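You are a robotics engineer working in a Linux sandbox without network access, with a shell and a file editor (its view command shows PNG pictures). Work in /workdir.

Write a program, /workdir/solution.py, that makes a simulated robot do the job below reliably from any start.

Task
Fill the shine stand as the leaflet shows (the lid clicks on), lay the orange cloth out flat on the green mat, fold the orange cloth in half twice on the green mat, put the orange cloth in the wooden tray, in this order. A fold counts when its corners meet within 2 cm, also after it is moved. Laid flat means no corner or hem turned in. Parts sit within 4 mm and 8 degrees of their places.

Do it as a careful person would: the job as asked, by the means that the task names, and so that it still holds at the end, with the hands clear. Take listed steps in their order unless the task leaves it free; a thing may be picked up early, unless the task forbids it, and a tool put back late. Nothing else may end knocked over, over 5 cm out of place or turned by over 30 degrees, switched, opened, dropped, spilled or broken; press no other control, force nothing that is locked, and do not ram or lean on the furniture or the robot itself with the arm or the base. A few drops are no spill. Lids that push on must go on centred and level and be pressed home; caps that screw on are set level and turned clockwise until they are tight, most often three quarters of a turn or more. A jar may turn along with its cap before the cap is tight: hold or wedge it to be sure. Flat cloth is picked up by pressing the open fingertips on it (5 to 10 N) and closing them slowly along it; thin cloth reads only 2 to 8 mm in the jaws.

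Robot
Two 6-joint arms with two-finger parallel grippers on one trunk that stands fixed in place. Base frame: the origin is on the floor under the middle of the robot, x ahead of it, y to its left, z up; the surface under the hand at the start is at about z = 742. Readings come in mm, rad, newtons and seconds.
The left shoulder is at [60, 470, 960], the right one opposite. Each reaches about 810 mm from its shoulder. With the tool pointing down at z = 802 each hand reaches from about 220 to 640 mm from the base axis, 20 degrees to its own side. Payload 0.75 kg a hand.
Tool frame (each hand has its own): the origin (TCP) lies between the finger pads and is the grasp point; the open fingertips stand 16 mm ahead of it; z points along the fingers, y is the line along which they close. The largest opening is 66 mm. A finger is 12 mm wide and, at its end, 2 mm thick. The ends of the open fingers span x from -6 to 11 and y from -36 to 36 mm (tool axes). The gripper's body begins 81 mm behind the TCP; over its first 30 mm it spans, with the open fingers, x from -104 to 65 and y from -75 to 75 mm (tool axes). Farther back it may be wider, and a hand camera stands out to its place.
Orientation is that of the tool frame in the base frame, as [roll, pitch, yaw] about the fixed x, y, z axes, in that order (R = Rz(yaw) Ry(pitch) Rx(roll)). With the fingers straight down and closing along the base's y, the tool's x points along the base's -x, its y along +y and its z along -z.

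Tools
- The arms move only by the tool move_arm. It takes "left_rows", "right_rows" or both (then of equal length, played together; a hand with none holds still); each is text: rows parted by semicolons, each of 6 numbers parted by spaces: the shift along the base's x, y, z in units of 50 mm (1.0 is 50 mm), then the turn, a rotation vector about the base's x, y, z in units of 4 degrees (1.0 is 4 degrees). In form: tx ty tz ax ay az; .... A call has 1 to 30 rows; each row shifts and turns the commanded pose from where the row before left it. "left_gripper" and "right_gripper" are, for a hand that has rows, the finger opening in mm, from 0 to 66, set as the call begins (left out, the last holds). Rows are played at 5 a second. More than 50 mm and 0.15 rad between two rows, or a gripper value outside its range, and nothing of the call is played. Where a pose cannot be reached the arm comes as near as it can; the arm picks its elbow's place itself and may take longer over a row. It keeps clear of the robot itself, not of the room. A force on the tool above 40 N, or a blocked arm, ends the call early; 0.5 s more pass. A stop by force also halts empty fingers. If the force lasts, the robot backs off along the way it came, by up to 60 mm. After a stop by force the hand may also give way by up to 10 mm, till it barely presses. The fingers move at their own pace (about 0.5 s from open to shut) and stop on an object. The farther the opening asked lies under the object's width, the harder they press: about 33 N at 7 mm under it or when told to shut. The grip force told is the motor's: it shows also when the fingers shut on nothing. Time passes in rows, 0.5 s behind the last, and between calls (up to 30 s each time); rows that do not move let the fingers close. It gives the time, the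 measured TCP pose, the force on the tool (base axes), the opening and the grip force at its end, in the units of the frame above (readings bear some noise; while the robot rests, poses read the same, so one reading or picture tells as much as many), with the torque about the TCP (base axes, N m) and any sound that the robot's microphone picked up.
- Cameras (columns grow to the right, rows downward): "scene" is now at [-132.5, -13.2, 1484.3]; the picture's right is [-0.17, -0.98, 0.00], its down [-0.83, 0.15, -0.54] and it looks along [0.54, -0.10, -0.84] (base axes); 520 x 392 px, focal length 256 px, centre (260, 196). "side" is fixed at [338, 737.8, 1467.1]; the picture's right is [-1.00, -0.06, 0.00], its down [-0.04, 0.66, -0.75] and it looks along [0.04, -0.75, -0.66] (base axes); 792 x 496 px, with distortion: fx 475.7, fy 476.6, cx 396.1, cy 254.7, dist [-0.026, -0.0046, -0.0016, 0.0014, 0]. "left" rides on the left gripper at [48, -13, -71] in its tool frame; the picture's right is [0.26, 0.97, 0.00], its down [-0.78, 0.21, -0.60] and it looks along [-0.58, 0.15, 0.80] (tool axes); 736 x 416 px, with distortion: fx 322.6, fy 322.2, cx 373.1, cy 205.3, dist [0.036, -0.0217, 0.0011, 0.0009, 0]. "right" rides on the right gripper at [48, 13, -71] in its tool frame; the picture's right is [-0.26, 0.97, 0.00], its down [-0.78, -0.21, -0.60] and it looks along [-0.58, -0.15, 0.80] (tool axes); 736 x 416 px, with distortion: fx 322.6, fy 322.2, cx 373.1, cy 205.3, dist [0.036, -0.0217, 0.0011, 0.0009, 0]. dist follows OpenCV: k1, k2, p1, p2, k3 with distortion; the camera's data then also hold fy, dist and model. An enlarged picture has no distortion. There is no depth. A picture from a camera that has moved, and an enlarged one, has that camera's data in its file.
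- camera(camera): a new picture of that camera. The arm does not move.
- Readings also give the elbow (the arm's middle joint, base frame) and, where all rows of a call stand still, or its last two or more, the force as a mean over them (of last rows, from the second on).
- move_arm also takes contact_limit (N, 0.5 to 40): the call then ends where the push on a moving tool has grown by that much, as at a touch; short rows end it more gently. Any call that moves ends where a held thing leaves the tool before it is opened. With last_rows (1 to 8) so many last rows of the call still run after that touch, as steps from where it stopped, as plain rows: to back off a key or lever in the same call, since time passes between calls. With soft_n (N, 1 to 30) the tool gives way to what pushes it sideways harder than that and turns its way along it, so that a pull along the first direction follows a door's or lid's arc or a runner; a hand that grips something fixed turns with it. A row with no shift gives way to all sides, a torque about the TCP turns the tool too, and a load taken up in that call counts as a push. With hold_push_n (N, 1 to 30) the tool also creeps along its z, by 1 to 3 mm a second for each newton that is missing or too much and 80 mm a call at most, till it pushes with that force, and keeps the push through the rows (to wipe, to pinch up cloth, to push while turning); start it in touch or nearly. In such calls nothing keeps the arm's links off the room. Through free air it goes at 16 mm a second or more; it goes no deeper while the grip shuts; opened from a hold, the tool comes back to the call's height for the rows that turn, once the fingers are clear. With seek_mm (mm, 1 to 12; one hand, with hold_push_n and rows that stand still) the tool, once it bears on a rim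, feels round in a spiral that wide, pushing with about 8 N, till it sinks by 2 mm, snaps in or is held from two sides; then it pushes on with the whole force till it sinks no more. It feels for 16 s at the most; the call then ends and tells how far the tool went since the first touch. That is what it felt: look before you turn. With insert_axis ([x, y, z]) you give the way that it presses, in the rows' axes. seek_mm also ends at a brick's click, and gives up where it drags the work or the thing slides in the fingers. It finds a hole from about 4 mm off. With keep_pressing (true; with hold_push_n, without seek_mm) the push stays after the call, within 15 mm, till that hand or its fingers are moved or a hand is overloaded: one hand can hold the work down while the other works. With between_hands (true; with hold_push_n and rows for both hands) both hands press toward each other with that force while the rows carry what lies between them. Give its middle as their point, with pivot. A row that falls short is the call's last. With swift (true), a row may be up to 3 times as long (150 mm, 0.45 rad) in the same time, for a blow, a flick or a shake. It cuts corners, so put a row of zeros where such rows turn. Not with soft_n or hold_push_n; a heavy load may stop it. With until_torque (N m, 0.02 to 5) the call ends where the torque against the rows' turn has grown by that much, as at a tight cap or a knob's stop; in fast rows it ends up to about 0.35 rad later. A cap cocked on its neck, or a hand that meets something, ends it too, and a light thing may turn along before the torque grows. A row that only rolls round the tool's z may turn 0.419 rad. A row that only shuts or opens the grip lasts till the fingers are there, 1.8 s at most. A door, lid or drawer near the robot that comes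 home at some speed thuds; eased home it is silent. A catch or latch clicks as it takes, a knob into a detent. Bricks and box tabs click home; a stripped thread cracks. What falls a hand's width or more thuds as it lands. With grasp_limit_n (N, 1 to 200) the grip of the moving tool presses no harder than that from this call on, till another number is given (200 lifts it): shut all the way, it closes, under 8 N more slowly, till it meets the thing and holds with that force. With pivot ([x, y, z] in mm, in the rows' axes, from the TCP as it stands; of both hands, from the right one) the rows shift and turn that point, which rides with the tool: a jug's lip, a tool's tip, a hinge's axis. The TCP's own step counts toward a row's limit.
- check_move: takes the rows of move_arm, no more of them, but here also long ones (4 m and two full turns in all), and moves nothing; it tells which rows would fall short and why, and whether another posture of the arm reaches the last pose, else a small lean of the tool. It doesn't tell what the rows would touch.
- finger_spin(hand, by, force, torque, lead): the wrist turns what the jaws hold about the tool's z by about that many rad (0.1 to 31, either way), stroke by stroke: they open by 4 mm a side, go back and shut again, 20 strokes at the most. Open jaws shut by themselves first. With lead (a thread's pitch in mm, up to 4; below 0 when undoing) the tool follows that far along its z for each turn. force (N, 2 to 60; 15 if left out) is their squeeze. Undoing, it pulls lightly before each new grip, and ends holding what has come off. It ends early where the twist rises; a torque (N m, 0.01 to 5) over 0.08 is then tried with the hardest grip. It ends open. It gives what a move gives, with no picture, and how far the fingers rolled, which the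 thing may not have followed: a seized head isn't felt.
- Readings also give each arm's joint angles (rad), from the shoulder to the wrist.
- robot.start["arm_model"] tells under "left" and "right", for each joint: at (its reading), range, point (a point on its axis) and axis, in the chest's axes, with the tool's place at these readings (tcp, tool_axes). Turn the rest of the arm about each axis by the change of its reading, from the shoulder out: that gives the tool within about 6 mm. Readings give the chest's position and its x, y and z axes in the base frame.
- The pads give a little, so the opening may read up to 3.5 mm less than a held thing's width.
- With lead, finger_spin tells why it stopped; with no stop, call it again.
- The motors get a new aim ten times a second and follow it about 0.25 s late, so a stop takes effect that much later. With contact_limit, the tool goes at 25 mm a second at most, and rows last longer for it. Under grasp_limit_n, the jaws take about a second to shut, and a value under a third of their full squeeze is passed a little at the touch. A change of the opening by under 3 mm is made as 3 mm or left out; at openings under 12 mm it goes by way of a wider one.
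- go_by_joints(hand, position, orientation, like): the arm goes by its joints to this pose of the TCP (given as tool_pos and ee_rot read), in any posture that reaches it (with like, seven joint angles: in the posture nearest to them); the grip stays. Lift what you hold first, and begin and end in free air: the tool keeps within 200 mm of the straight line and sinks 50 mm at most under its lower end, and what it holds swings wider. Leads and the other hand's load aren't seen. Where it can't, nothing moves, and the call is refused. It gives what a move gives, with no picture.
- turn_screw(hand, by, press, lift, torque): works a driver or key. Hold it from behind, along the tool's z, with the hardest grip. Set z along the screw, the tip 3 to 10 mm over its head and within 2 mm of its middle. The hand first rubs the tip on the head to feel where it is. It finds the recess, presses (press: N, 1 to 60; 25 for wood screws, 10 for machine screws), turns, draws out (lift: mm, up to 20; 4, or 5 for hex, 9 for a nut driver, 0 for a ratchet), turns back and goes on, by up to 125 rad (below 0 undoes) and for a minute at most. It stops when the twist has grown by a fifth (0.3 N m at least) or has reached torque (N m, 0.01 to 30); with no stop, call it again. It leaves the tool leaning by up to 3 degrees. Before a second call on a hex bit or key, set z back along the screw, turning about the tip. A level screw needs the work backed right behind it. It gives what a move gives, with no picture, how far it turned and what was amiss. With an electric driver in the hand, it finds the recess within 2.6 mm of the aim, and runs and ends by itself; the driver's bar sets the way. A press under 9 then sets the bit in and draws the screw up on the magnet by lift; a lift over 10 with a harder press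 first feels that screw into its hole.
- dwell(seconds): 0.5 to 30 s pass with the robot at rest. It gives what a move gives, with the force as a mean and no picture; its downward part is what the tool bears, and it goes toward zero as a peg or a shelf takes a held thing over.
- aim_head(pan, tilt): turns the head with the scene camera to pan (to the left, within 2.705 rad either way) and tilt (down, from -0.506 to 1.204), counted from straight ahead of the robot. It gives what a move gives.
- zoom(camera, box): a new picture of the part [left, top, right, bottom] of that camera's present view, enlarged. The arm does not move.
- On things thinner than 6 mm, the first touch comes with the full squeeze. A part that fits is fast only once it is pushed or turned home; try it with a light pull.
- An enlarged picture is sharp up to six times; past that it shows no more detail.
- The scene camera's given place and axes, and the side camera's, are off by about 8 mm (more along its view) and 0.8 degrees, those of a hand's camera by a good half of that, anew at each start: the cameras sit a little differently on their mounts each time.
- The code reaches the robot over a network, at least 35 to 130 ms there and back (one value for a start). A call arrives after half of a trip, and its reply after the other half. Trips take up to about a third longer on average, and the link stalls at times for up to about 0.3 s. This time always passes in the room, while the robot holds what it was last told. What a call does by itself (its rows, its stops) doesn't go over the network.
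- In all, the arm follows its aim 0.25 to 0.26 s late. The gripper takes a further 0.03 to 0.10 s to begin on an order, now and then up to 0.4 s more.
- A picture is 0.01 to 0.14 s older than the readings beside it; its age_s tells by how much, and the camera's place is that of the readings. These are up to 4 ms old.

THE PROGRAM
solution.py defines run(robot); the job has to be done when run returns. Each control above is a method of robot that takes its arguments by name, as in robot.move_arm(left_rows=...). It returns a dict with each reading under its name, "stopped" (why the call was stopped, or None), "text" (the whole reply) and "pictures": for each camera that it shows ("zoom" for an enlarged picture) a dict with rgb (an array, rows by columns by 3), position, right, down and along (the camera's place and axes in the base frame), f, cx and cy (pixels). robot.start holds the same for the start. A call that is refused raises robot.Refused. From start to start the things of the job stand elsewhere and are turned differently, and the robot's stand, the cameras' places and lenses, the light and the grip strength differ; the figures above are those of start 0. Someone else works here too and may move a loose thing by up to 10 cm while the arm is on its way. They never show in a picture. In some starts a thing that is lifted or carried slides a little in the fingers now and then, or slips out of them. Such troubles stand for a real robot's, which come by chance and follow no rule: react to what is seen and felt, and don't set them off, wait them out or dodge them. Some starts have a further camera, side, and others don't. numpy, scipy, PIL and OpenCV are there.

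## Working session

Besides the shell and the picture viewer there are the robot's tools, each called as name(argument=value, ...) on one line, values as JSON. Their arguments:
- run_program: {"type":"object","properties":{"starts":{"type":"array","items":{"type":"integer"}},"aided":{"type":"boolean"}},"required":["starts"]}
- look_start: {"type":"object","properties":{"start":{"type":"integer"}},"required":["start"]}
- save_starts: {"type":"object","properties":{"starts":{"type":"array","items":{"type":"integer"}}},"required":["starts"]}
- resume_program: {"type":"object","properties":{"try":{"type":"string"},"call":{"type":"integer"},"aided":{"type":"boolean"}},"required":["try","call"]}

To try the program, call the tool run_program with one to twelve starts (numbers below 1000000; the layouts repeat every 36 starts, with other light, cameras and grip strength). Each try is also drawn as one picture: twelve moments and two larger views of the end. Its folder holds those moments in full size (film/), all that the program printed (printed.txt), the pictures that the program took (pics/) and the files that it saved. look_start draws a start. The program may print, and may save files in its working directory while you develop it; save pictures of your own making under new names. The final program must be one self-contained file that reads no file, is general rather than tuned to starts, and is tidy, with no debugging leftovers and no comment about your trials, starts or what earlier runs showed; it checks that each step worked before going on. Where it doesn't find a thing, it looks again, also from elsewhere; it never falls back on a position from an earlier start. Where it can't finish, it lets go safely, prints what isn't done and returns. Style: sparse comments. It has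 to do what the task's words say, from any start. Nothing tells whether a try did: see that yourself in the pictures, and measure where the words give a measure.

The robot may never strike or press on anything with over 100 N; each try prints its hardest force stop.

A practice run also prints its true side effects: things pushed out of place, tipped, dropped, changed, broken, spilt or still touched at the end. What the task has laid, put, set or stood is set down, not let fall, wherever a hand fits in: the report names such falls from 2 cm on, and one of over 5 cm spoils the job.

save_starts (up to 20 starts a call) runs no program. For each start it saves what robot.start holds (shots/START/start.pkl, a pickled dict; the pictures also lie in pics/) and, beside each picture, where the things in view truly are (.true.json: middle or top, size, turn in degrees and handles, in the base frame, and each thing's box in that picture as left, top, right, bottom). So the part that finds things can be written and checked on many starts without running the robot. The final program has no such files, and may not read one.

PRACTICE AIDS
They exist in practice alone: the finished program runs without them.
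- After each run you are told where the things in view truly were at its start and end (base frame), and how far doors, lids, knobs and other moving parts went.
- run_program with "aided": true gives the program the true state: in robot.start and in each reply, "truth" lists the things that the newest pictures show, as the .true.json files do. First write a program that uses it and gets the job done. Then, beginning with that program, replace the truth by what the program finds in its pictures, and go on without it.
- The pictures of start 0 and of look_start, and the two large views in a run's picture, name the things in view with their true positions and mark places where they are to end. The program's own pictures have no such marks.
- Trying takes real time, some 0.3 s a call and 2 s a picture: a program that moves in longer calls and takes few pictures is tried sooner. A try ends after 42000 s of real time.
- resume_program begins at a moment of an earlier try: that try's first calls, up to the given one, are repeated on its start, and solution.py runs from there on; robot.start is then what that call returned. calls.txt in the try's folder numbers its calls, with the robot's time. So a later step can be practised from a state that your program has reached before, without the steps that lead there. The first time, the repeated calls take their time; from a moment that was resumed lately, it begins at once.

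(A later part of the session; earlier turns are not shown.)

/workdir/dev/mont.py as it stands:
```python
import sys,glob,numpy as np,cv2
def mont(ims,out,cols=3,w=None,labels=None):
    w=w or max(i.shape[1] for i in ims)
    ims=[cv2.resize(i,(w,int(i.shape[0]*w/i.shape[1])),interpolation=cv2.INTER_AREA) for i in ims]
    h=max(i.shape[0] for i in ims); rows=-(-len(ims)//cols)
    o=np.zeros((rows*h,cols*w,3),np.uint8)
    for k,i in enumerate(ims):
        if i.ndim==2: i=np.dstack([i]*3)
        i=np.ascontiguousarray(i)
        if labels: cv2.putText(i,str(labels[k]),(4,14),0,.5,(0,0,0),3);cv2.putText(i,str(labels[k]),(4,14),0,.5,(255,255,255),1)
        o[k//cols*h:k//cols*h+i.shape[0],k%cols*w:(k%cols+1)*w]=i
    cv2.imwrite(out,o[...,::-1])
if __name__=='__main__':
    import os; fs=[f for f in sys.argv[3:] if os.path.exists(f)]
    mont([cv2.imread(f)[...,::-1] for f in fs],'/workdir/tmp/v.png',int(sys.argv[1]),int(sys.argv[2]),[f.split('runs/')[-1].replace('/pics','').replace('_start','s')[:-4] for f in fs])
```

```bash
cd /workdir && cat src/fill.py src/clear.py
```

```text
from devlib import *
from calib import *
from things import *
from clear import *

# ---------------------------------------------------------------- filling the stand

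POCKET_FLOOR, HOLDER_TOP, LID_SEAT = 8.0, 28.0, 21.0
PAD = np.array([2.5, 0.0, 10.0])
ROBOT_BASE = Solid(Pose([-120, 0, 0]), (300, 700), 0, 870)


class Part:
    """A loose part: where the fingertips take it, and its seat and the rim round that on the stand."""

    def __init__(self, kind, width, tip_z, spot, seat_z, rim_z, foot=TABLE_Z):
        self.kind, self.width, self.tip_z, self.foot = kind, width, tip_z, foot
        self.seat, self.depth = at_height(spot, seat_z), rim_z - seat_z
        self.rise = kind.height - tip_z + 14
        self.pose = self.doubted = None
        half = kind.half + kind.radius
        self.points = (block(np.r_[-half, 0], np.r_[half, kind.height], 10) if kind.period
                       else lathe((kind.radius, 0), (kind.radius, kind.height))[::3])

    @property
    def solid(self):
        return Solid(self.pose, self.kind.half, self.kind.radius, self.pose.p[2] + self.kind.height)

    def grip(self, yaw, tilt, shift):
        """The tool's pose in the part's frame."""
        axes = rot_z(yaw) @ rot_y(-tilt) @ TOOL_DOWN
        height = self.tip_z + 6 * np.cos(tilt) + 6 * abs(np.sin(tilt))
        return Pose(height * UP + shift * towards(yaw) - axes @ PAD, axes)


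class Filling:
    def __init__(self, rig, mat):
        self.rig, self.mat, self.arm = rig, mat, rig.left
        self.tin = Part(TIN, 52, 13, TIN_POCKET, POCKET_FLOOR, STAND_TOP)
        self.lid = Part(LID, 54, 2, TIN_POCKET, POCKET_FLOOR + LID_SEAT, POCKET_FLOOR + TIN.height)
        self.brush = Part(BRUSH, 34, 15, SLOT, POCKET_FLOOR, STAND_TOP)
        self.bottle = Part(BOTTLE, 31, 28, BOTTLE_POCKET, POCKET_FLOOR, STAND_TOP)
        self.dauber = Part(DAUBER, 24, 82, BUSH, POCKET_FLOOR, BUSH_TOP, foot=TABLE_Z + 4)
        self.parts = [self.tin, self.lid, self.brush, self.bottle, self.dauber]
        self.middle = mat.apply([-40, 340, 0])
        self.stand, self.fixed = None, [ROBOT_BASE]

    def solids(self, but=None):
        return self.fixed + [part.solid for part in self.parts if part is not but and part.pose]

    def look(self, point, yaw, distance=190.0):
        """A picture from the hand with point in the clear space beyond the fingertips."""
        arm = self.arm
        pose = arm.easy_tool(point + distance * UP, yaw)
        for _ in range(4):
            camera = pose @ arm.mount(arm.calibration)
            pose = arm.easy_tool(pose.p + point - camera.apply(distance * unit([0, -0.25, 1])), yaw)
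            pose = arm.easy_tool(at_height(pose.p, max(pose.p[2], TABLE_Z + 145)), yaw)
        self.rig.move({arm: [pose]}, grip=66, rest=3)
        return hand_view(self.rig, arm)

    def head_view(self, point, radius):
        view = self.rig.head_view(point, radius)
        hide_arm(view, self.arm)
        return view

    def outlooks(self):
        """Views of the stand's surroundings, each with the half sides of what to search in it."""
        yield self.head_view(self.middle + 20 * UP, 330), (260, 280)
        yield self.head_view(self.middle + 20 * UP, 450), (330, 400)
        for shift in ((-90, -70, 0), (-90, 80, 0), (70, 80, 0), (70, -70, 0)):
            view = self.look(self.middle + shift, self.arm.outward(self.middle + shift), 260)
            self.rig.park(self.arm)
            yield view, (330, 400)

    def locate(self, part, view, half):
        """Finds a loose part on the table or on top of the stand."""
        pose, support = part.kind.search(view, self.middle, half, part.foot)
        if pose:
            top = view.project(pose.p + part.kind.height * UP)
            raised = view.on_level(top, TABLE_Z + STAND_TOP + part.kind.height)
            if box_distance(self.stand.local(raised), STAND.half, 0) < 0:
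                pose, support = part.kind.search(view, raised, (90, 90), TABLE_Z + STAND_TOP)
        log('   ', part.kind.name, round(support, 2), end='')  # DEV
        if support > part.kind.enough:
            part.pose = pose
        return support > part.kind.enough

    def survey(self, first):
        """Looks for the parts from first on."""
        for view, half in self.outlooks():
            found = [self.locate(part, view, half) for part in self.parts[self.parts.index(first):]]
            log()  # DEV
            if found[0]:
                return view
            keep('lost', view)  # DEV
        raise Trouble("the %s was not found" % first.kind.name)

    def find_stand(self):
        for view, half in self.outlooks():
            self.stand, support = STAND.search(view, self.middle, half)
            if support > STAND.enough:
                break
        else:
            raise Trouble("the shine stand was not found")
        plate = find_plate(view, self.middle, (300, 400))
        self.survey(self.dauber)
        out = self.arm.outward(self.stand.p)
        views = [self.look(self.stand.p + STAND_TOP * UP, out + turn) for turn in (-0.9, 0.4)]
        self.rig.park(self.arm)
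        pose, support = STAND.refine(views, self.stand)
        log('stand', round(support, 2), self.mat.local(self.stand.p), self.mat.local(pose.p), round((pose.yaw - self.mat.yaw) * 57, 2))  # DEV
        if support > STAND.enough:
            self.stand = pose
        self.fixed += [Solid(self.stand, STAND.half, 0, TABLE_Z + STAND_TOP),
                       post(self.stand.apply(at_height(BUSH, 0)), 12, TABLE_Z + BUSH_TOP),
                       Solid(Pose(self.dauber.pose.p, self.mat.R), (20, 20), 0, TABLE_Z + HOLDER_TOP + 2)]
        if plate:
            self.fixed += [Solid(*plate, 1, TABLE_Z + 9), Solid(plate[0], plate[1] - 15, 0, TABLE_Z + 28)]

    def goal(self, part):
        if part is self.lid:
            return Pose(self.tin.pose.p + LID_SEAT * UP)
        return self.stand @ Pose(part.seat, rot_z(np.pi / 2))

    def plan(self, part):
        """The grip and the part's pose in its seat that leave the hand most room."""
        arm, goal, solids = self.arm, self.goal(part), self.solids(part)
        turns = np.radians(np.arange(0, 360, 180 if part.kind.period else 15))
        wide, narrow = hand_points(min(66, part.width + 14)), hand_points(min(66, part.width + 8))

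        def merit(tool, points, others):
            if not (arm.can_take(tool) and arm.can_take(tool.shifted(45 * UP))):
                return -np.inf
            q = arm.joints_for(tool)
            strain = 0.5 * q[5] ** 2 + 2 * q[3] ** 2 + 25 * max(0, q[1] - 0.85)
            return min(clearance(tool, others, points), 12) - strain

        best = (-np.inf,)
        for shift in (0, 12, -12) if part.kind.period else (0,):
            for tilt in np.radians([0, 8, -8, 16, -16, 22, -22, 28, -28, 34, -34, 40, -40, 48, 56]):
                grips = [part.grip(turn, tilt, shift) for turn in turns]
                taking = np.array([merit(part.pose @ grip, wide, solids) for grip in grips])
                setting = np.array([merit(goal @ grip, narrow, solids[:1] + solids[2:]) for grip in grips])
                score = (min(taking.max(), setting.max()) + 0.2 * (taking.max() + setting.max())
                         - 8 * abs(tilt) - 0.05 * abs(shift))
                if score > best[0]:
                    best = score, grips[taking.argmax()], turns[setting.argmax()] - turns[taking.argmax()]
                    chosen = np.round([score, taking.max(), setting.max(), shift, tilt * 57.3])  # DEV
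        if best[0] == -np.inf:
            raise Trouble("the %s is out of reach" % part.kind.name)
        log('plan', part.kind.name, chosen)  # DEV
        return best[1], goal @ Pose(np.zeros(3), rot_z(best[2]))

    def travel(self, goal, points, solids, **options):
        """Goes to goal at the lowest height at which points, in the tool's frame, pass over everything."""
        arm = self.arm
        for lift in range(0, 160, 8):
            ends = [Pose(at_height(pose.p, max(arm.aim.p[2], goal.p[2]) + lift), pose.R) for pose in (arm.aim, goal)]
            if min(clearance(pose, solids, points) for pose in arm.line(*ends, 24)) > 9:
                break
        return self.rig.move({arm: ends + [goal]}, step=30, rest=3, **options)

    def withdraw(self, rise):
        arm = self.arm
        top = at_height(arm.aim.p, max(arm.aim.p[2] + rise + 10, TABLE_Z + 160))
        if not self.rig.move({arm: [arm.aim.shifted(rise * UP), arm.easy_tool(top, arm.aim.yaw), arm.home]}, free=False):
            self.rig.move({arm: [arm.easy_tool(top, arm.aim.yaw), arm.home]})

    def holds(self, part):
        return abs(self.arm.opening - part.width) < 5

    def take(self, part):
        """Grips the part; returns the grip and the part's pose in its seat, or None."""
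        rig, arm = self.rig, self.arm
        overview = self.survey(part)
        grip, goal = self.plan(part)
        expected, opening = part.pose, min(66, part.width + 14)
        if not self.travel((expected @ grip).shifted(part.rise * UP), hand_points(66), self.solids(), grip=66):
            return None
        view = hand_view(rig, arm)
        turn = 0.03 if part.kind.period else 0
        pose, support = fit_pose([view], part.kind.pieces, expected, [1, 1, 1, 0, 0, turn])
        log('  near', round(support, 2), pose.p - expected.p, ptruth(rig, self.mat, part.kind, pose))  # DEV
        keep(part.kind.name + ' near', view, pose)  # DEV
        if support < 0.45 or norm(expected.twist_to(pose) * [1, 1, 1, 0, 0, 60]) > 5:
            # It has been moved, or it lies askew: that shows if it is found in the same place again.
            again = part.doubted is not None and norm(part.doubted - expected.p) < 3
            part.doubted = expected.p
            if not again:
                return None
            pose, support = fit_pose([view, overview], part.kind.pieces, expected, [5, 5, 5, 0.15, 0.15, 3 * turn],
                                     (12, 8, 5, 3, 1.5))
            log('  askew', round(support, 2), expected.twist_to(pose) * S6, ptruth(rig, self.mat, part.kind, pose))  # DEV
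        if support > 0.45:
            part.pose = pose
        tool = part.pose @ grip
        rig.move({arm: [tool.shifted((part.rise - 8) * UP)]}, grip=opening)
        rig.settle({arm: tool.shifted((part.rise - 9) * UP)}, 1.5, 2)
        if rig.move({arm: [tool]}, step=8, rest=1) and arm.pose.p[2] < tool.p[2] + 4:
            rig.move({arm: [tool]}, grip=0, grasp_limit_n=25, free=False)
            st(rig, '  shut', arm)  # DEV
            if self.holds(part):
                grip = part.pose.inverse() @ arm.pose
                return grip.shifted(-grip.R[:, 1] * (grip.p @ grip.R[:, 1])), goal
            rig.move({arm: [tool]}, grip=opening, free=False)
        return None

    def in_hand(self, part, grip):
        """Where the tool is on the held part, as the hand and the head see it."""
        arm = self.arm
        middle = arm.pose.apply(grip.local(part.kind.height / 2 * UP))
        views = [hand_view(self.rig, arm), self.head_view(middle, 140)]
        local = [view.placed(arm.pose.inverse() @ view.pose) for view in views]
        pieces = [(grip.local(points), tint) for points, tint in part.kind.pieces]
        slip, support = max((fit_pose(local, pieces, Pose(np.zeros(3)), [3, 0.5, 2, 0.005, 0.06, 0.005], reaches, PAD)
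                             for reaches in ((3, 1.5, 0.8), (6, 3, 1.5, 0.8), (14, 9, 6, 3, 1.5, 0.8))),
                            key=lambda fit: fit[1])
        log('  in hand', round(support, 2), slip.apply(PAD) - PAD, np.degrees(rotvec(slip.R)), ptruth(self.rig, self.mat, part.kind, arm.pose @ slip @ grip.inverse()))  # DEV
        keep(part.kind.name + ' held', views, arm.pose, grip, slip)  # DEV
        return grip @ slip.inverse() if support > 0.3 else grip

    def insert(self, tool, depth):
        """Lowers the held part by depth past a rim, stirring where it catches."""
        rig, arm = self.rig, self.arm
        tool = tool.shifted(-0.8 * towards(arm.outward(tool.p)))
        rig.move({arm: [tool.shifted((depth + 4) * UP)]}, step=5, rest=1)
        rig.settle({arm: tool.shifted((depth + 3) * UP)}, 1.0, 2)
        height, radii = depth, [3.5, 2.5, 2.5, 1.5]
        ways = np.r_[circle(np.zeros(3), 1, 12)[0], np.zeros((1, 3))]
        for _ in range(8):
            level = tool.shifted((height - 4.5 if height > max(depth - 7, 3) else -1.5) * UP)
            rig.move({arm: [level]}, step=2.5, rest=1, free=False)
            height = arm.pose.p[2] - tool.p[2]
            st(rig, '  down %.1f' % height, arm)  # DEV
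            if height < 2.5 or not radii or arm.opening < 5:
                break
            if arm.pose.p[2] > level.p[2] + 2:
                radius = radii.pop()
                rig.play({arm: [arm.straining(tool.shifted(height * UP + radius * way), 2.5 * way - 4.5 * UP)
                                for way in ways]}, free=False)
                height = arm.pose.p[2] - tool.p[2]
                st(rig, '  stir', arm)  # DEV
        return height < 2.5 and arm.opening > 5

    def carry(self, part, grip, goal, depth):
        """Brings the held part into a seat of that depth; returns the last grip and whether it sank home."""
        rig, arm = self.rig, self.arm
        rig.move({arm: [arm.aim.shifted((36 if part is self.dauber else 12) * UP)]}, step=8, free=False)
        for _ in range(4):
            points = np.r_[hand_points(part.width), grip.local(part.points)]
            if self.holds(part):
                self.travel((goal @ grip).shifted((depth + 12) * UP), points, self.solids(part))
            if not self.holds(part):
                break
            grip = self.in_hand(part, grip)
            if self.insert(goal @ grip, depth):
                return grip, True
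            peek(rig, goal.p + 25 * UP, 90)  # DEV
        return grip, False

    def press_lid(self, snaps):
        """Presses on the lid with the shut fingertips until it clicks."""
        rig, arm = self.rig, self.arm
        top = self.lid.pose.p + LID.height * UP
        tool = arm.easy_tool(top, arm.outward(top))
        tool = tool.shifted(-tool.R @ FINGERTIP)
        rig.move({arm: [tool.shifted(12 * UP)]}, grip=0, rest=3)
        rig.move({arm: [tool.shifted(1.5 * UP)]}, step=3, free=False)
        for force in (8, 16, 23, 29, 34, 38):
            if not rig.move({arm: [arm.aim]}, rows=3, rest=1, push=-force * UP) or rig.snaps > snaps:
                break
        st(rig, '  pressed %d' % force, arm)  # DEV
        rig.move({arm: [tool.shifted(3 * UP), tool.shifted(25 * UP)]}, rows=3, free=False)
        rig.move({arm: [arm.aim]}, grip=66, rest=2, free=False)

    def sits(self, part, goal, views):
        """Whether the pictures show the part in its seat."""
        if part is self.dauber:
            pose, support = fit_pose(views, DAUBER.pieces[:1], goal, [0, 0, 1.5, 0.05, 0.05, 0], (9, 5, 3, 1.5))
        else:
            pose, support = fit_pose(views, part.kind.pieces, goal, [1.5, 1.5, 1.5, 0.02, 0.02, 0.02 * bool(part.kind.period)])
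        middle = part.kind.height / 2 * UP
        log('  placed', round(support, 2), pose.apply(middle) - goal.apply(middle), goal.twist_to(pose)[3:] * 57, ptruth(self.rig, self.mat, part.kind, goal))  # DEV
        keep(part.kind.name + ' placed', views, pose)  # DEV
        part.pose = Pose(at_height(pose.apply(middle), goal.p[2]), goal.R)
        return support > 0.3 and norm(pose.apply(middle) - goal.apply(middle)) < 4.5 and norm(goal.twist_to(pose)[3:]) < 0.09

    def put(self, part):
        rig, arm = self.rig, self.arm
        taken = self.take(part)
        if not taken:
            self.withdraw(part.rise)
            return False
        (grip, goal), snaps = taken, rig.snaps
        grip, home = self.carry(part, grip, goal, part.depth)
        if self.holds(part) and not home:
            self.carry(part, grip, part.pose, TABLE_Z + HOLDER_TOP - part.foot if part is self.dauber else 3)
        if self.holds(part):
            rig.move({arm: [arm.pose]}, rows=2, push=-2 * UP)
            rig.move({arm: [arm.aim]}, grip=min(66, part.width + 10), free=False)
        rig.move({arm: [arm.aim.shifted(part.rise * UP)]}, step=12, rest=3, free=False)
        if home and part is self.lid:
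            part.pose = goal
            self.press_lid(snaps)
            home = rig.snaps > snaps
        view = hand_view(rig, arm)
        self.withdraw(20)
        return home and self.sits(part, goal, [view, self.head_view(goal.p + 30 * UP, 140)])
from core import *

# ---------------------------------------------------------------- clearance

class Solid:
    """An upright box with rounded upright edges, from the table to top; a cylinder if half is zero."""

    def __init__(self, pose, half, radius, top):
        self.pose, self.half, self.radius, self.top = pose, np.array(half, float), radius, top

    def distance(self, points):
        side = box_distance(self.pose.local(points), self.half, self.radius)
        above = points[:, 2] - self.top
        return np.where((side > 0) & (above > 0), np.hypot(side, above), np.maximum(side, above))


def post(point, radius, top):
    return Solid(Pose(point), (0, 0), radius, top)


def block(low, high, pitch=14.0):
    axes = [np.linspace(a, b, int(np.ceil(abs(b - a) / pitch)) + 1) for a, b in zip(low, high)]
    return np.stack(np.meshgrid(*axes), -1).reshape(-1, 3)


HAND_BODY = [block((-38, -76, -112), (32, 76, -78)), block((-110, -24, -160), (-38, 24, -81)),
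             block((30, -30, -90), (64, 30, -56)), block((-40, -38, -230), (36, 38, -112), 24)]


def hand_pieces(opening):
    """The hand as convex clouds of points in the tool's frame."""
    finger = np.concatenate([block((-5 - 0.32 * back, opening / 2, 16 - back),
                                   (10 + 0.28 * back, opening / 2 + min(2.5 + 0.57 * back, 42), 16 - back), 7)
                             for back in (0, 4, 9, 16, 25, 36, 49, 64, 80)])
    return [finger, finger * [1, -1, 1]] + HAND_BODY


def hand_points(opening):
    return np.concatenate(hand_pieces(opening))


def hide_arm(view, arm):
    """Marks what the arm covers in a picture from the head."""
    shoulder, elbow, wrist = (block(point - 35, point + 35, 70) + arm.calibration[12:]
                              for point in arm.chain(arm.joints + arm.calibration[:6])[1][1:4])
    links = [np.r_[shoulder, elbow], np.r_[elbow, wrist]]
    for points in links + [arm.pose.apply(piece) for piece in hand_pieces(arm.opening)]:
        cv2.fillConvexPoly(view.hidden, cv2.convexHull(np.int32(np.clip(view.project(points), -9999, 9999))), 1)


def clearance(pose, solids, points):
    points = pose.apply(points)
    return min([solid.distance(points).min() for solid in solids], default=999.0)
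```

```bash
cd /workdir && cat src/things.py src/calib.py
```

```text
from core import *
from calib import *

# ---------------------------------------------------------------- rigid things

# Weights on the logarithms of red, green and blue that tell a piece from what is round it.
DARK, LIGHT, BLUE, YELLOW, RED = np.array([[-0.2, -0.3, -0.3], [0, 0.2, 0.7], [-0.6, 0, 0.6], [0.4, 0.3, -0.7],
                                           [0.8, -1.1, 0.3]])


def lathe(*rings, at=(0, 0)):
    """Points on circles, each given as (radius, height)."""
    return np.concatenate([circle(at_height(at, z), radius, 48)[0] for radius, z in rings])


def slab(half_x, half_y, low, high, rounding=0.0, at=(0, 0)):
    ball = lathe(*[(np.cos(a), np.sin(a)) for a in np.linspace(-1.5, 1.5, 9)])[::3] if rounding else np.zeros((1, 3))
    corners = [(at[0] + x * (half_x - rounding), at[1] + y * (half_y - rounding), z)
               for x in (-1, 1) for y in (-1, 1) for z in (low + rounding, high - rounding)]
    return np.concatenate([corner + rounding * ball for corner in corners])


def log_colours(rgb):
    return np.log(blur(rgb, 0.7) + 8)


def silhouette(view, pose, pieces):
    """Points, pixels, outward normals and tints along the outlines of convex pieces, the top one first."""
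    found, hulls = [], []
    for points, tint in pieces:
        pixels = view.project(pose.apply(points)).astype(np.float32)
        ring = cv2.convexHull(pixels, clockwise=True, returnPoints=False)[:, 0]
        ring = np.r_[ring, ring[0]]
        run = np.r_[0, np.cumsum(norm(np.diff(points[ring], axis=0)))]
        stops = np.linspace(0, run[-1], int(np.clip(run[-1] / 3, 16, 90)), endpoint=False) + 0.1
        spots, ahead = (np.stack([np.interp(stops + shift, run, column) for column in points[ring].T], -1)
                        for shift in (0, 0.2))
        at, normals = view.across(pose.apply(spots), (ahead - spots) @ pose.R.T)
        keep = view.inside(at, 3) & (sample(view.hidden, at[None])[0] == 0)
        for hull in hulls:
            keep &= [cv2.pointPolygonTest(hull, (float(x), float(y)), True) < -1 for x, y in at]
        hulls.append(pixels[ring])
        found.append((spots[keep], at[keep], normals[keep], np.tile(tint, (keep.sum(), 1))))
    return join(found)


def match_edges(view, colours, pose, pieces, reach):
    """Finds the pieces' outlines within reach mm; also tells how many points were sought."""
    points, pixels, normals, tints = silhouette(view, pose, pieces)
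    if len(points) == 0:
        return (points, pixels, normals), 0
    span = np.ceil(max(reach * view.scale(pose.apply(points)).mean(), 2))
    offsets = np.arange(-span, span + 0.1, 0.5)
    slopes = -np.gradient((profiles(colours, pixels, normals, offsets, (-1, 0, 1)) * tints[:, None]).sum(2), axis=1)
    shift, height = peaks(slopes * (1 - 0.5 * (offsets / span) ** 2), offsets)
    keep = height > 0.018
    return (points[keep], (pixels + shift[:, None] * normals)[keep], normals[keep]), len(points)


def fit_pose(views, pieces, pose, spread, reaches=(6, 3, 1.5, 0.8), pivot=(0, 0, 0)):
    """The pose that fits the pictures best, and the share of the outline that is seen there.

    spread tells how far the pose may shift along, and turn about, its own axes at pivot."""
    colours = [log_colours(view.rgb) for view in views]
    free = np.diag(np.array(spread, float))[np.flatnonzero(spread)]
    x, support = np.zeros(len(free)), 0.0

    def place(x):
        return pose @ Pose(pivot).moved(x @ free) @ Pose(pivot).inverse()

    def errors(x):
        moved = place(x)
        return np.concatenate([misfit(view, moved.apply(points), pixels, normals)
                               for view, (points, pixels, normals) in zip(views, matches)])

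    for reach in reaches:
        matches, sought = zip(*[match_edges(*pair, place(x), pieces, reach) for pair in zip(views, colours)])
        if len(errors(x)) < 14:
            return pose, 0.0
        slack = max(0.5, reach * views[0].scale(pose.apply(pivot)) / 4)
        x = solve(lambda x: np.r_[errors(x), x * 0.5], x, np.full(len(x), 0.1), loss="cauchy", f_scale=slack).x
        support = (np.abs(errors(x)) < 2 * slack).sum() / max(sum(sought), 30)
    return place(x), support


def level_grid(centre, half, z):
    return np.stack(np.mgrid[-half[0]:half[0]:2.0, -half[1]:half[1]:2.0, 0:1], -1)[:, :, 0] + at_height(centre, z)


def shades(view):
    """Red over green, green over blue and brightness, each against the table's wood."""
    logs = log_colours(view.rgb)
    image = np.dstack([logs[..., :2] - logs[..., 1:], logs[..., 1]])
    wood = (np.abs(image[..., :2] - [0.16, 0.4]) < [0.14, 0.2]).all(2) & (view.hidden == 0)
    return image - np.float32(np.median(image[wood], 0) if wood.mean() > 0.05 else [0.15, 0.35, 4.9])


class Patch:
    """A level cut through a thing, and its shade with the leeway of that."""

    def __init__(self, z, half, radius, shade, leeway):
        self.z, self.half, self.radius, self.shade, self.leeway = z, half, radius, shade, leeway

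    def scores(self, view, image, grid, yaws):
        pixels = view.project(grid + self.z * UP)
        like = np.exp(-0.5 * norm((image - self.shade) / self.leeway) ** 2) * (view.hidden == 0)
        plan = sample(like, pixels) * view.inside(pixels)
        size = int(norm(self.half) + self.radius + 10) // 2
        window = 2.0 * np.stack(np.mgrid[-size:size + 1, -size:size + 1], -1)
        scores = []
        for yaw in yaws:
            distance = box_distance(window @ rot_z(yaw)[:2, :2], self.half, self.radius)
            inside, border = distance < 0, (distance > 3) & (distance < 10)
            scores.append(cv2.filter2D(plan, -1, inside / inside.sum() - 0.7 * border / border.sum()))
        return np.maximum(scores, 0)


class Kind:
    """What a thing looks like; its own frame lies in the middle of its foot."""

    def __init__(self, name, half, radius, height, pieces, patches, period=0, enough=0.55):
        self.name, self.half, self.radius, self.height = name, np.array(half, float), radius, height
        self.pieces, self.patches, self.period, self.enough = pieces, patches, np.radians(period), enough

    def refine(self, views, pose):
        reaches = (24, 12, 6, 3, 1.5, 0.8)[0 if self.half.min() > 100 else 2:]
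        return fit_pose(views, self.pieces, pose, [6, 6, 0, 0, 0, 0.08 if self.period else 0], reaches)

    def search(self, view, centre, half, foot=TABLE_Z):
        """The likeliest pose of the thing, standing within half of centre, and its support."""
        grid = level_grid(centre, half, foot)
        yaws = np.radians(np.arange(0, 180, 6)) if self.period else [0.0]
        image = shades(view)
        scores = np.prod([patch.scores(view, image, grid, yaws) for patch in self.patches], 0) ** (1 / len(self.patches))
        top = scores.max(0)
        cells = np.argwhere((top == ndimage.maximum_filter(top, 11)) & (top > max(0.15, 0.5 * top.max())))
        fits = [self.refine([view], Pose(grid[i, j], rot_z(yaws[scores[:, i, j].argmax()] + turn)))
                for i, j in sorted(cells, key=lambda cell: -top[tuple(cell)])[:4]
                for turn in np.arange(0, max(self.period - 0.1, 0.1), np.pi / 2)]
        return max(fits, key=lambda fit: fit[1], default=(None, 0.0))


TIN = Kind("wax tin", (0, 0), 26, 29,
           [(lathe((23.05, 29)), DARK)],
           [Patch(29, (0, 0), 22, (0.07, -0.18, -0.8), (0.08, 0.07, 0.35))], enough=0.62)
LID = Kind("tin lid", (0, 0), 27, 10,
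           [(lathe((18.5, 10)), BLUE), (lathe((21.3, 10)), YELLOW), (lathe((27, 9), (27, 5)), BLUE)],
           [Patch(9, (0, 0), 26, (-0.56, -0.92, -0.6), (0.2, 0.2, 0.35))])
BRUSH = Kind("brush", (52, 14), 3, 30,
             [(slab(54.7, 16.75, 12.5, 30.2, 4), RED)],
             [Patch(24, (51, 13), 3, (0.56, -0.18, -0.65), (0.2, 0.14, 0.5))], period=180)
BOTTLE = Kind("bottle", (0, 0), 16, 70,
              [(lathe((9.6, 69.7), (9.6, 56.3)), DARK), (lathe((9.6, 56.3), (16, 48.3), (16, 31)), LIGHT),
               (lathe((16, 31), (16, 22.5)), DARK), (lathe((16, 22.5), (16, 0)), BLUE)],
              [Patch(64, (0, 0), 10, (-0.14, -0.32, -1.1), (0.1, 0.12, 0.6)),
               Patch(28, (0, 0), 13, (-0.13, -0.27, 0.3), (0.08, 0.1, 0.35))])
DAUBER = Kind("dauber", (0, 0), 13, 106,
              [(lathe((12.8, 104.3), (11, 88.3)), DARK), (lathe((11.4, 88.3), (11.4, 80)), YELLOW),
               (lathe((5.5, 80), (5.5, 2), (4, 0)), YELLOW)],
              [Patch(98, (0, 0), 13, (-0.02, -0.22, -0.9), (0.08, 0.09, 0.55)),
               Patch(12, (18, 18), 1, (-0.33, -0.42, -0.5), (0.12, 0.12, 0.5))], enough=0.48)

STAND_TOP, BUSH_TOP = 18.0, 38.0
TIN_POCKET, BOTTLE_POCKET, SLOT, BUSH = (-24.4, 50.1), (-24.4, -45.0), (35.6, 25.0), (35.5, -66.3)
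STAND = Kind("shine stand", (65, 90), 0, STAND_TOP,
             [(lathe((5.6, BUSH_TOP), at=BUSH), DARK), (lathe((12, BUSH_TOP), (12, STAND_TOP), at=BUSH), YELLOW),
              (lathe((26.9, STAND_TOP), at=TIN_POCKET), DARK), (lathe((16.8, STAND_TOP), at=BOTTLE_POCKET), DARK),
              (slab(15.1, 52.1, STAND_TOP, STAND_TOP, at=SLOT), DARK)]
             + [(lathe((3.6, STAND_TOP), (2.5, STAND_TOP + 1), at=(56.3 * x, 81.2 * y)), BLUE)
                for x in (-1, 1) for y in (-1, 1)] + [(slab(65, 90, 0, STAND_TOP), YELLOW)],
             [Patch(14, (65, 90), 0, (0.12, 0.16, 0), (0.06, 0.08, 0.5))], period=360)
TRAY = Kind("wooden tray", (128, 114), 0, 26,
            [(slab(127, 113, 0, 25.5, 2), 0.5 * DARK + RED)],
            [Patch(16, (128, 114), 0, (0.2, 0, -0.6), (0.1, 0.12, 0.45))], period=180)


def find_plate(view, centre, half):
    """The blue plate of the next job, as a pose and half sides; None if it is not in view."""
    grid = level_grid(centre, half, TABLE_Z + 6)
    pixels = view.project(grid)
    blue = (norm((sample(shades(view), pixels)[..., :2] - [-0.45, -0.66])) < 0.17) & view.inside(pixels)
    blue = cv2.morphologyEx(blue.astype(np.uint8), cv2.MORPH_OPEN, disc(2))
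    if blue.sum() < 1500:
        return None
    middle, size, angle = cv2.minAreaRect(grid[largest_blob(blue) > 0][:, :2].astype(np.float32))
    return Pose(at_height(middle, TABLE_Z), rot_z(np.radians(angle))), np.array(size) / 2
from core import *
from devlib import *

# ---------------------------------------------------------------- calibration on the mat

MAT_HALF, GRID_PITCH, GRID_HALF = 220.0, 20.0, 200.0
# Outline of the fully open finger on the tool's +y side: tip, inner edge, outer edge.
FINGER_EDGES = [((7.5, 32.95, 16.28), (0.8, 32.88, 16.19), 6),
                ((-3.0, 33.32, 12.3), (-23.95, 39.18, -45.4), 14),
                ((13.51, 66.91, -28.37), (10.1, 36.56, 9.4), 14)]


def misfit(view, points, pixels, normals):
    return ((view.project(points) - pixels) * normals).sum(1)


def match_grid(view, mat, reach):
    """Finds the mat's printed lines within reach mm of where the view expects them."""
    lines = np.arange(-GRID_HALF, GRID_HALF + 1, GRID_PITCH)
    a, b = (v.ravel() for v in np.meshgrid(lines, np.r_[lines[:-1] + 6, lines[:-1] + 14]))
    points = mat.apply(np.r_[np.c_[a, b, 0 * a], np.c_[b, a, 0 * a]])
    tangents = np.repeat([mat.R[:, 1], mat.R[:, 0]], len(a), 0)
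    pixels, normals = view.across(points, tangents)
    scale = np.abs(misfit(view, points + np.cross(tangents, UP), pixels, normals))
    green = cv2.morphologyEx((greenness(view.rgb) > 0.12).astype(np.uint8), cv2.MORPH_CLOSE, disc(2))
    light = np.log(view.rgb[..., :2].sum(2, dtype=np.float32) + 10)
    ridges = (blur(light, 0.8) - blur(light, 2.2)) * cv2.erode(green, disc(3))
    offsets = np.arange(-30, 30.1, 0.5)
    scores = profiles(ridges, pixels, normals, offsets, (-3, -1.5, 0, 1.5, 3))
    scores[np.abs(offsets) > np.maximum(scale * reach, 1.6)[:, None]] = 0
    shift, height = peaks(scores, offsets)
    keep = (height > 0.015) & (scale > 0.4) & view.inside(pixels, 4) & (view.pose.local(points)[:, 2] > 20)
    return points[keep], (pixels + shift[:, None] * normals)[keep], normals[keep]


def fit_grid(view, mat, reaches):
    """The view moved to where the grid puts it, and the matches; None where they disagree."""
    for reach in reaches:
        found = match_grid(view, mat, reach)
        if len(found[0]) < 50:
            return None
        fit = solve(lambda x: np.r_[misfit(view.moved(x), *found), 0.02 * x / POSE_SCALE], np.zeros(6),
                    POSE_SCALE, loss="cauchy", f_scale=max(0.4, reach / 3))
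        view = view.moved(fit.x)
    close = np.abs(misfit(view, *found)) < 0.8
    return (view, [column[close] for column in found]) if close.mean() > 0.75 else None


def green_square(view):
    mask = largest_blob(cv2.morphologyEx((greenness(view.rgb) > 0.17).astype(np.uint8), cv2.MORPH_CLOSE, disc(2)))
    if not mask.any():
        return None
    centre, size, angle = cv2.minAreaRect(view.on_level(outline(mask), MAT_Z)[:, :2].astype(np.float32))
    if np.abs(np.array(size) / (2 * MAT_HALF) - 1).max() > 0.12:
        return None
    return Pose(at_height(centre, MAT_Z), rot_z(wrap(np.radians(angle), np.pi / 2)))


def find_mat(rig):
    """Finds the mat and corrects the head camera's pose on it."""
    for pan, tilt in ((-0.06, 0.88), (-0.15, 0.8), (0.1, 0.95), (-0.4, 0.88), (0.4, 0.88)):
        rig.take(rig.robot.aim_head(pan=pan, tilt=tilt))
        rig.take(rig.robot.dwell(seconds=0.5))
        rig.head = View(rig.robot.camera(camera="scene")["pictures"]["scene"])
        rough = green_square(rig.head)
        if rough is None:
            continue
        view = rig.head_view(rough.p - [25, 0, 0], 310)
        mat = green_square(view) or rough
        points, tangents = rectangle(np.zeros(3), MAT_HALF - 0.5, MAT_HALF - 0.5, 40)
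        points, tangents = mat.apply(points), tangents @ mat.R.T
        for reach in (20, 5):
            pixels, normals = view.across(points, tangents)
            offsets = np.arange(-reach, reach + 0.1, 0.5)
            slopes = -np.gradient(profiles(greenness(view.rgb), pixels, normals, offsets), axis=1)
            shift, height = peaks(slopes, offsets)
            keep = (height > 0.015) & view.inside(pixels, 3)
            found = points[keep], (pixels + shift[:, None] * normals)[keep], normals[keep]
            view = view.moved(solve(lambda x: np.r_[misfit(view.moved(x), *found), 0.02 * x / POSE_SCALE],
                                    np.zeros(6), POSE_SCALE, loss="cauchy").x)
        fit = fit_grid(view, mat, (5, 2))
        if fit:
            rig.head = rig.head.placed(fit[0].pose)
            return mat
    raise Trouble("the green mat was not found")


def align_by_colour(arm, shots, fingers, head, mat):
    """A rough calibration, under which the hand sees green where the head camera does."""
    patches = []
    for q, view in shots:
        small = cv2.resize(view.rgb, None, fx=0.125, fy=0.125, interpolation=cv2.INTER_AREA)
        coloured = np.ptp(small, axis=2) > 0.2 * small.max(2) + 6
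        rows, columns = np.nonzero(cv2.erode(coloured.astype(np.uint8), np.ones((3, 3))))
        if len(rows):
            pixels = np.c_[columns, rows] * 8 + 3.5
            spots = mat.local(view.placed(arm.camera(q, arm.calibration)).on_level(pixels, MAT_Z))
            near = (np.abs(spots[:, :2]) < MAT_HALF + np.array([40, 110])).all(1)
            patches.append((q, view.rays(pixels)[near] @ view.pose.R, greenness(small)[rows, columns][near]))

    def residuals(x):
        parts = [3 * x / CALIBRATION_SPREAD, misfit(shots[0][1].placed(arm.mount(x)), *fingers) / 2]
        for q, rays, seen in patches:
            if len(seen) > 50:
                camera = arm.camera(q, x)
                error = sample(reference, head.project(meet_level(camera.p, rays @ camera.R.T, MAT_Z))) - seen
                parts.append((error - np.median(error)) / 0.1)
        return np.concatenate(parts)

    for width in (24, 10, 4):
        reference = blur(greenness(head.rgb), width * head.scale(mat.p))
        arm.calibration = solve(residuals, arm.calibration, CALIBRATION_SPREAD, max_nfev=12).x


def finger_edges(opening):
    points, tangents = join(segment(*edge) for edge in FINGER_EDGES)
    points = points + [0, opening / 2 - 33, 0]
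    return np.r_[points, points * [1, -1, 1]], np.r_[tangents, tangents * [-1, 1, -1]]


def finger_mask(view, opening):
    """The part of a hand's picture that its fingers cover; the view is given in the tool's frame."""
    mask = np.zeros(view.rgb.shape[:2], np.uint8)
    for side in (1, -1):
        tip, inner, outer = view.project((np.array([edge[:2] for edge in FINGER_EDGES]) + [0, opening / 2 - 33, 0])
                                         * [1, side, 1])
        tip = tip + 0.2 * (tip - tip[::-1])
        wedge = [outer[1] + 9 * (outer[0] - outer[1]), *tip, inner[0] + 9 * (inner[1] - inner[0])]
        cv2.fillPoly(mask, [np.int32(wedge)], 1)
    return cv2.dilate(mask, disc(5))


def hand_view(rig, arm):
    view = View(rig.robot.camera(camera=arm.side)["pictures"][arm.side]).placed(arm.mount(arm.calibration))
    view.hidden = finger_mask(view, arm.opening)
    return view.placed(arm.camera(arm.joints, arm.calibration))


def fit_fingers(arm, views):
    """Places the camera on its mount by the outline of the fingers, which are dark in all views."""
    brightness = blur(np.percentile([view.rgb.max(2) for view in views], 70, axis=0), 0.7)
    dark, light = np.percentile(brightness, [20, 70])
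    points, tangents = finger_edges(arm.opening)
    for reach, ceiling in ((45, 0.4), (12, 0.6), (3, 2)):
        pixels, normals = views[0].placed(arm.mount(arm.calibration)).across(points, tangents)
        offsets = np.arange(-reach, reach + 0.1, 0.5)
        levels = np.minimum((profiles(brightness, pixels, normals, offsets) - dark) / (light - dark), ceiling)
        shift, height = peaks(np.gradient(levels, axis=1), offsets)
        keep = (height > 0.025) & views[0].inside(pixels, 3)
        found = points[keep], (pixels + shift[:, None] * normals)[keep], normals[keep]
        arm.calibration = solve(lambda x: np.r_[misfit(views[0].placed(arm.mount(x)), *found), x / CALIBRATION_SPREAD],
                                arm.calibration, CALIBRATION_SPREAD / 10).x
    return found


def fit_arm(arm, shots, head, mat):
    """Fits the arm's calibration to its (joints, view) shots; tells whether they bear it out."""
    lens = shots[0][1]

    def errors(x):
        return [misfit(lens.placed(arm.camera(q, x)), *found) for q, found in grids]

    def residuals(x):
        return np.concatenate([error * 8 / np.sqrt(len(error)) for error in errors(x)]
                              + [x / CALIBRATION_SPREAD * 0.5, misfit(lens.placed(arm.mount(x)), *fingers)])

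    arm.calibration = np.zeros(15)
    fingers = fit_fingers(arm, [view for _, view in shots])
    align_by_colour(arm, shots, fingers, head, mat)
    for reaches in ((9, 5, 2, 1), (3, 1)):
        fits = [(q, fit_grid(view.placed(arm.camera(q, arm.calibration)), mat, reaches)) for q, view in shots]
        grids = [(q, fit[1]) for q, fit in fits if fit]
        start = arm.calibration
        while len(grids) >= 3:
            arm.calibration = solve(residuals, start, CALIBRATION_SPREAD / 10).x
            misfits = [np.median(np.abs(error)) for error in errors(arm.calibration)]
            if max(misfits) < 0.9:
                break
            del grids[np.argmax(misfits)]
    log(arm.side, len(shots), len(grids), np.round([np.median(np.abs(e)) for e in errors(arm.calibration)], 2).tolist(), (arm.calibration / CALIBRATION_SPREAD).round(1).tolist(), len(fingers[0]), np.median(np.abs(misfit(lens.placed(arm.mount(arm.calibration)), *fingers))).round(2))  # DEV
    return len(grids) >= 5 and len(fingers[0]) > 45 and np.abs(arm.calibration / CALIBRATION_SPREAD).max() < 5


def calibrate_hands(rig, mat):
    """Learns where each hand and its camera truly are from pictures of the mat's grid."""
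    # Place from the mat's middle, turn and lean in degrees.
    stations = {rig.left: [(-150, 240, 170, -50, 0), (-60, 230, 150, -95, 10), (50, 260, 160, -140, 10),
                           (20, 330, 190, -90, 0), (-190, 330, 180, -70, 15), (-200, 170, 150, 0, -5),
                           (-170, 150, 150, -50, 25), (-100, 200, 190, -70, 5), (-20, 240, 170, -110, 15),
                           (-180, 220, 170, -30, 10), (-40, 200, 140, -150, 10), (-120, 260, 150, -80, -10)],
                rig.right: [(-150, -160, 170, 30, 0), (-20, -190, 130, 90, 0), (100, -160, 140, 130, 20),
                            (-110, -60, 150, 70, 25), (-200, -20, 150, -20, 0), (-200, -170, 130, -10, 15),
                            (-170, -220, 110, 50, -5), (-100, -220, 190, 60, 5), (20, -210, 170, 100, 15),
                            (-180, -140, 170, 20, 10), (-40, -200, 140, 150, 10), (-120, -260, 150, 80, -10)]}
    shots = {arm: [] for arm in rig.arms}
    pending = list(rig.arms)
    for index in range(len(stations[rig.left])):
        rig.move({arm: [arm.easy_tool(mat.p + stations[arm][index][:3], *np.radians(stations[arm][index][3:]))]
                  for arm in pending}, grip=66, rest=3)
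        for arm in pending:
            shots[arm].append((arm.joints, hand_view(rig, arm)))
        if index in (6, 9, 11):
            pending = [arm for arm in pending if not fit_arm(arm, shots[arm], rig.head, mat)]
        if not pending:
            return
    raise Trouble("the %s hand could not be calibrated" % pending[0].side)


def recentre(rig, mat):
    """Shifts the frame, which came from the head camera, so that the shoulders are in their places."""
    shift = -at_height(np.mean([arm.calibration[12:] for arm in rig.arms], 0), 0)
    rig.head = rig.head.placed(rig.head.pose.shifted(shift))
    for arm in rig.arms:
        arm.calibration[12:] += shift
        arm.aim = arm.aim.shifted(shift)
    return mat.shifted(shift)
```

```bash
cd /workdir && for s in 1 2 3 4 12 15; do echo s$s; grep -hE "state (fold2|face)|RESULT (f2|stow)|TR s[01]|NOTE face" runs/066_start$s/log.txt; done; cat dev/grid.py; tail -3 runs/066_start1/calls.txt | cut -c1-200
```

```text
s1
RESULT f2 xy 17 3d 17 [[-3,2,2],[7,0,2],[14,7,1],[12,7,6]]
state fold2 at call 91
NOTE face FL,FR,NR,NL [[-119,17,2],[-121,6,2],[-114,0,1],[-114,2,6]] seen 
state face at call 104
TR s0 xy 27 3d 28 [[-77,175,1],[-79,165,2],[-74,158,1],[-67,150,6]] 2.9
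TR s1 xy 27 3d 30 [[-98,118,39],[-98,113,31],[-90,115,33],[-77,101,25]]
RESULT stow xy 31 3d 32 [[-89,82,5],[-89,74,4],[-80,77,4],[-70,57,9]]
s2
RESULT f2 xy 22 3d 22 [[1,0,1],[5,12,1],[22,-2,5],[8,10,5]]
state fold2 at call 94
NOTE face FL,FR,NR,NL [[-121,18,1],[-109,13,1],[-123,-4,5],[-111,10,5]] seen 
state face at call 107
TR s0 xy 23 3d 23 [[-82,168,1],[-70,162,1],[-87,147,5],[-74,151,6]] 3.1
TR s1 xy 22 3d 24 [[-96,120,38],[-82,117,35],[-92,117,34],[-82,103,28]]
RESULT stow xy 27 3d 27 [[-93,84,7],[-79,79,6],[-89,80,5],[-81,60,9]]
s3
RESULT f2 xy 13 3d 13 [[-1,2,2],[4,11,2],[9,0,3],[4,12,6]]
state fold2 at call 92
NOTE face FL,FR,NR,NL [[-122,11,2],[-113,7,2],[-124,1,3],[-112,8,6]] seen 
state face at call 105
TR s0 xy 17 3d 17 [[-85,159,3],[-76,155,2],[-87,148,2],[-73,146,6]] 3.3
TR s1 xy 13 3d 14 [[-63,115,38],[-55,115,39],[-66,116,37],[-56,107,32]]
RESULT stow xy 16 3d 17 [[-64,81,6],[-56,83,6],[-67,82,4],[-57,69,9]]
s4
RESULT f2 xy 17 3d 18 [[2,1,4],[10,-1,1],[16,-1,1],[17,9,6]]
state fold2 at call 98
NOTE face FL,FR,NR,NL [[-120,16,3],[-121,8,1],[-123,2,1],[-113,0,6]] seen 
state face at call 111
TR s0 xy 22 3d 22 [[-86,161,2],[-87,156,2],[-89,150,1],[-78,141,6]] 7.8
TR s1 xy 29 3d 30 [[-74,136,33],[-83,139,24],[-84,136,22],[-69,114,32]]
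RESULT stow xy 29 3d 29 [[-68,86,7],[-77,89,6],[-79,86,4],[-65,63,9]]
s12
RESULT f2 xy 17 3d 17 [[4,-3,1],[3,5,1],[20,1,1],[8,9,5]]
state fold2 at call 99
NOTE face FL,FR,NR,NL [[-124,14,1],[-117,15,1],[-121,-3,1],[-113,9,5]] seen 
state face at call 112
TR s0 xy 17 3d 17 [[-87,157,1],[-79,157,1],[-85,141,1],[-72,149,6]] 2.9
TR s1 xy 19 3d 21 [[-97,106,23],[-91,108,26],[-93,104,9],[-78,102,23]]
RESULT stow xy 19 3d 19 [[-98,63,6],[-92,67,4],[-94,56,4],[-79,61,9]]
s15
RESULT f2 xy 15 3d 15 [[0,3,3],[5,1,3],[12,1,1],[14,8,6]]
state fold2 at call 98
NOTE face FL,FR,NR,NL [[-115,12,3],[-117,7,3],[-117,-1,1],[-109,-2,6]] seen 
state face at call 111
TR s0 xy 20 3d 20 [[-84,167,3],[-87,163,2],[-89,155,1],[-80,148,6]] 7.6
TR s1 xy 28 3d 29 [[-76,131,32],[-86,134,26],[-88,131,24],[-73,109,32]]
RESULT stow xy 28 3d 28 [[-68,79,7],[-78,83,6],[-80,80,4],[-67,57,9]]
"grid.py RUN W name... : a row per name, a column per start"
import cv2,numpy as np,sys,glob,os,re
ds=sorted(sum([glob.glob('/workdir/runs/%s*'%r) for r in sys.argv[1].split(',')],[]),key=lambda d:list(map(int,re.findall(r'\d+',d)))); W=int(sys.argv[2]); rows=[]
for k in sys.argv[3:]:
    R=[]
    for d in ds:
        f=f'{d}/v_{k}.png'; a=cv2.imread(f) if os.path.exists(f) else None
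        if a is not None:
            if a.shape[1]==736: a=np.rot90(a[0:330,240:570],1 if k in('over','set','out') else -1)
            a=cv2.resize(a,(W,W*a.shape[0]//a.shape[1]),interpolation=cv2.INTER_AREA); cv2.putText(a,d.split('start')[-1]+' '+k,(2,12),0,.45,(255,255,255))
        R.append(a)
    h=max([len(a) for a in R if a is not None],default=1); rows.append(np.hstack([np.zeros((h,W,3),np.uint8) if a is None else a for a in R]))
cv2.imwrite('/workdir/tmp/v.png',np.vstack(rows))
121 190.7 s zoom
122 193.4 s aim_head
123 196.4 s move_arm
```

```bash
cd /workdir && python3 dev/mont.py 4 380 runs/066_start1/v_face.png runs/066_start1/v_s0.png runs/066_start1/v_s1.png runs/066_start1/v_tray.png runs/066_start3/v_face.png runs/066_start3/v_s0.png runs/066_start3/v_s1.png runs/066_start3/v_tray.png
```

```text
(no output)
```

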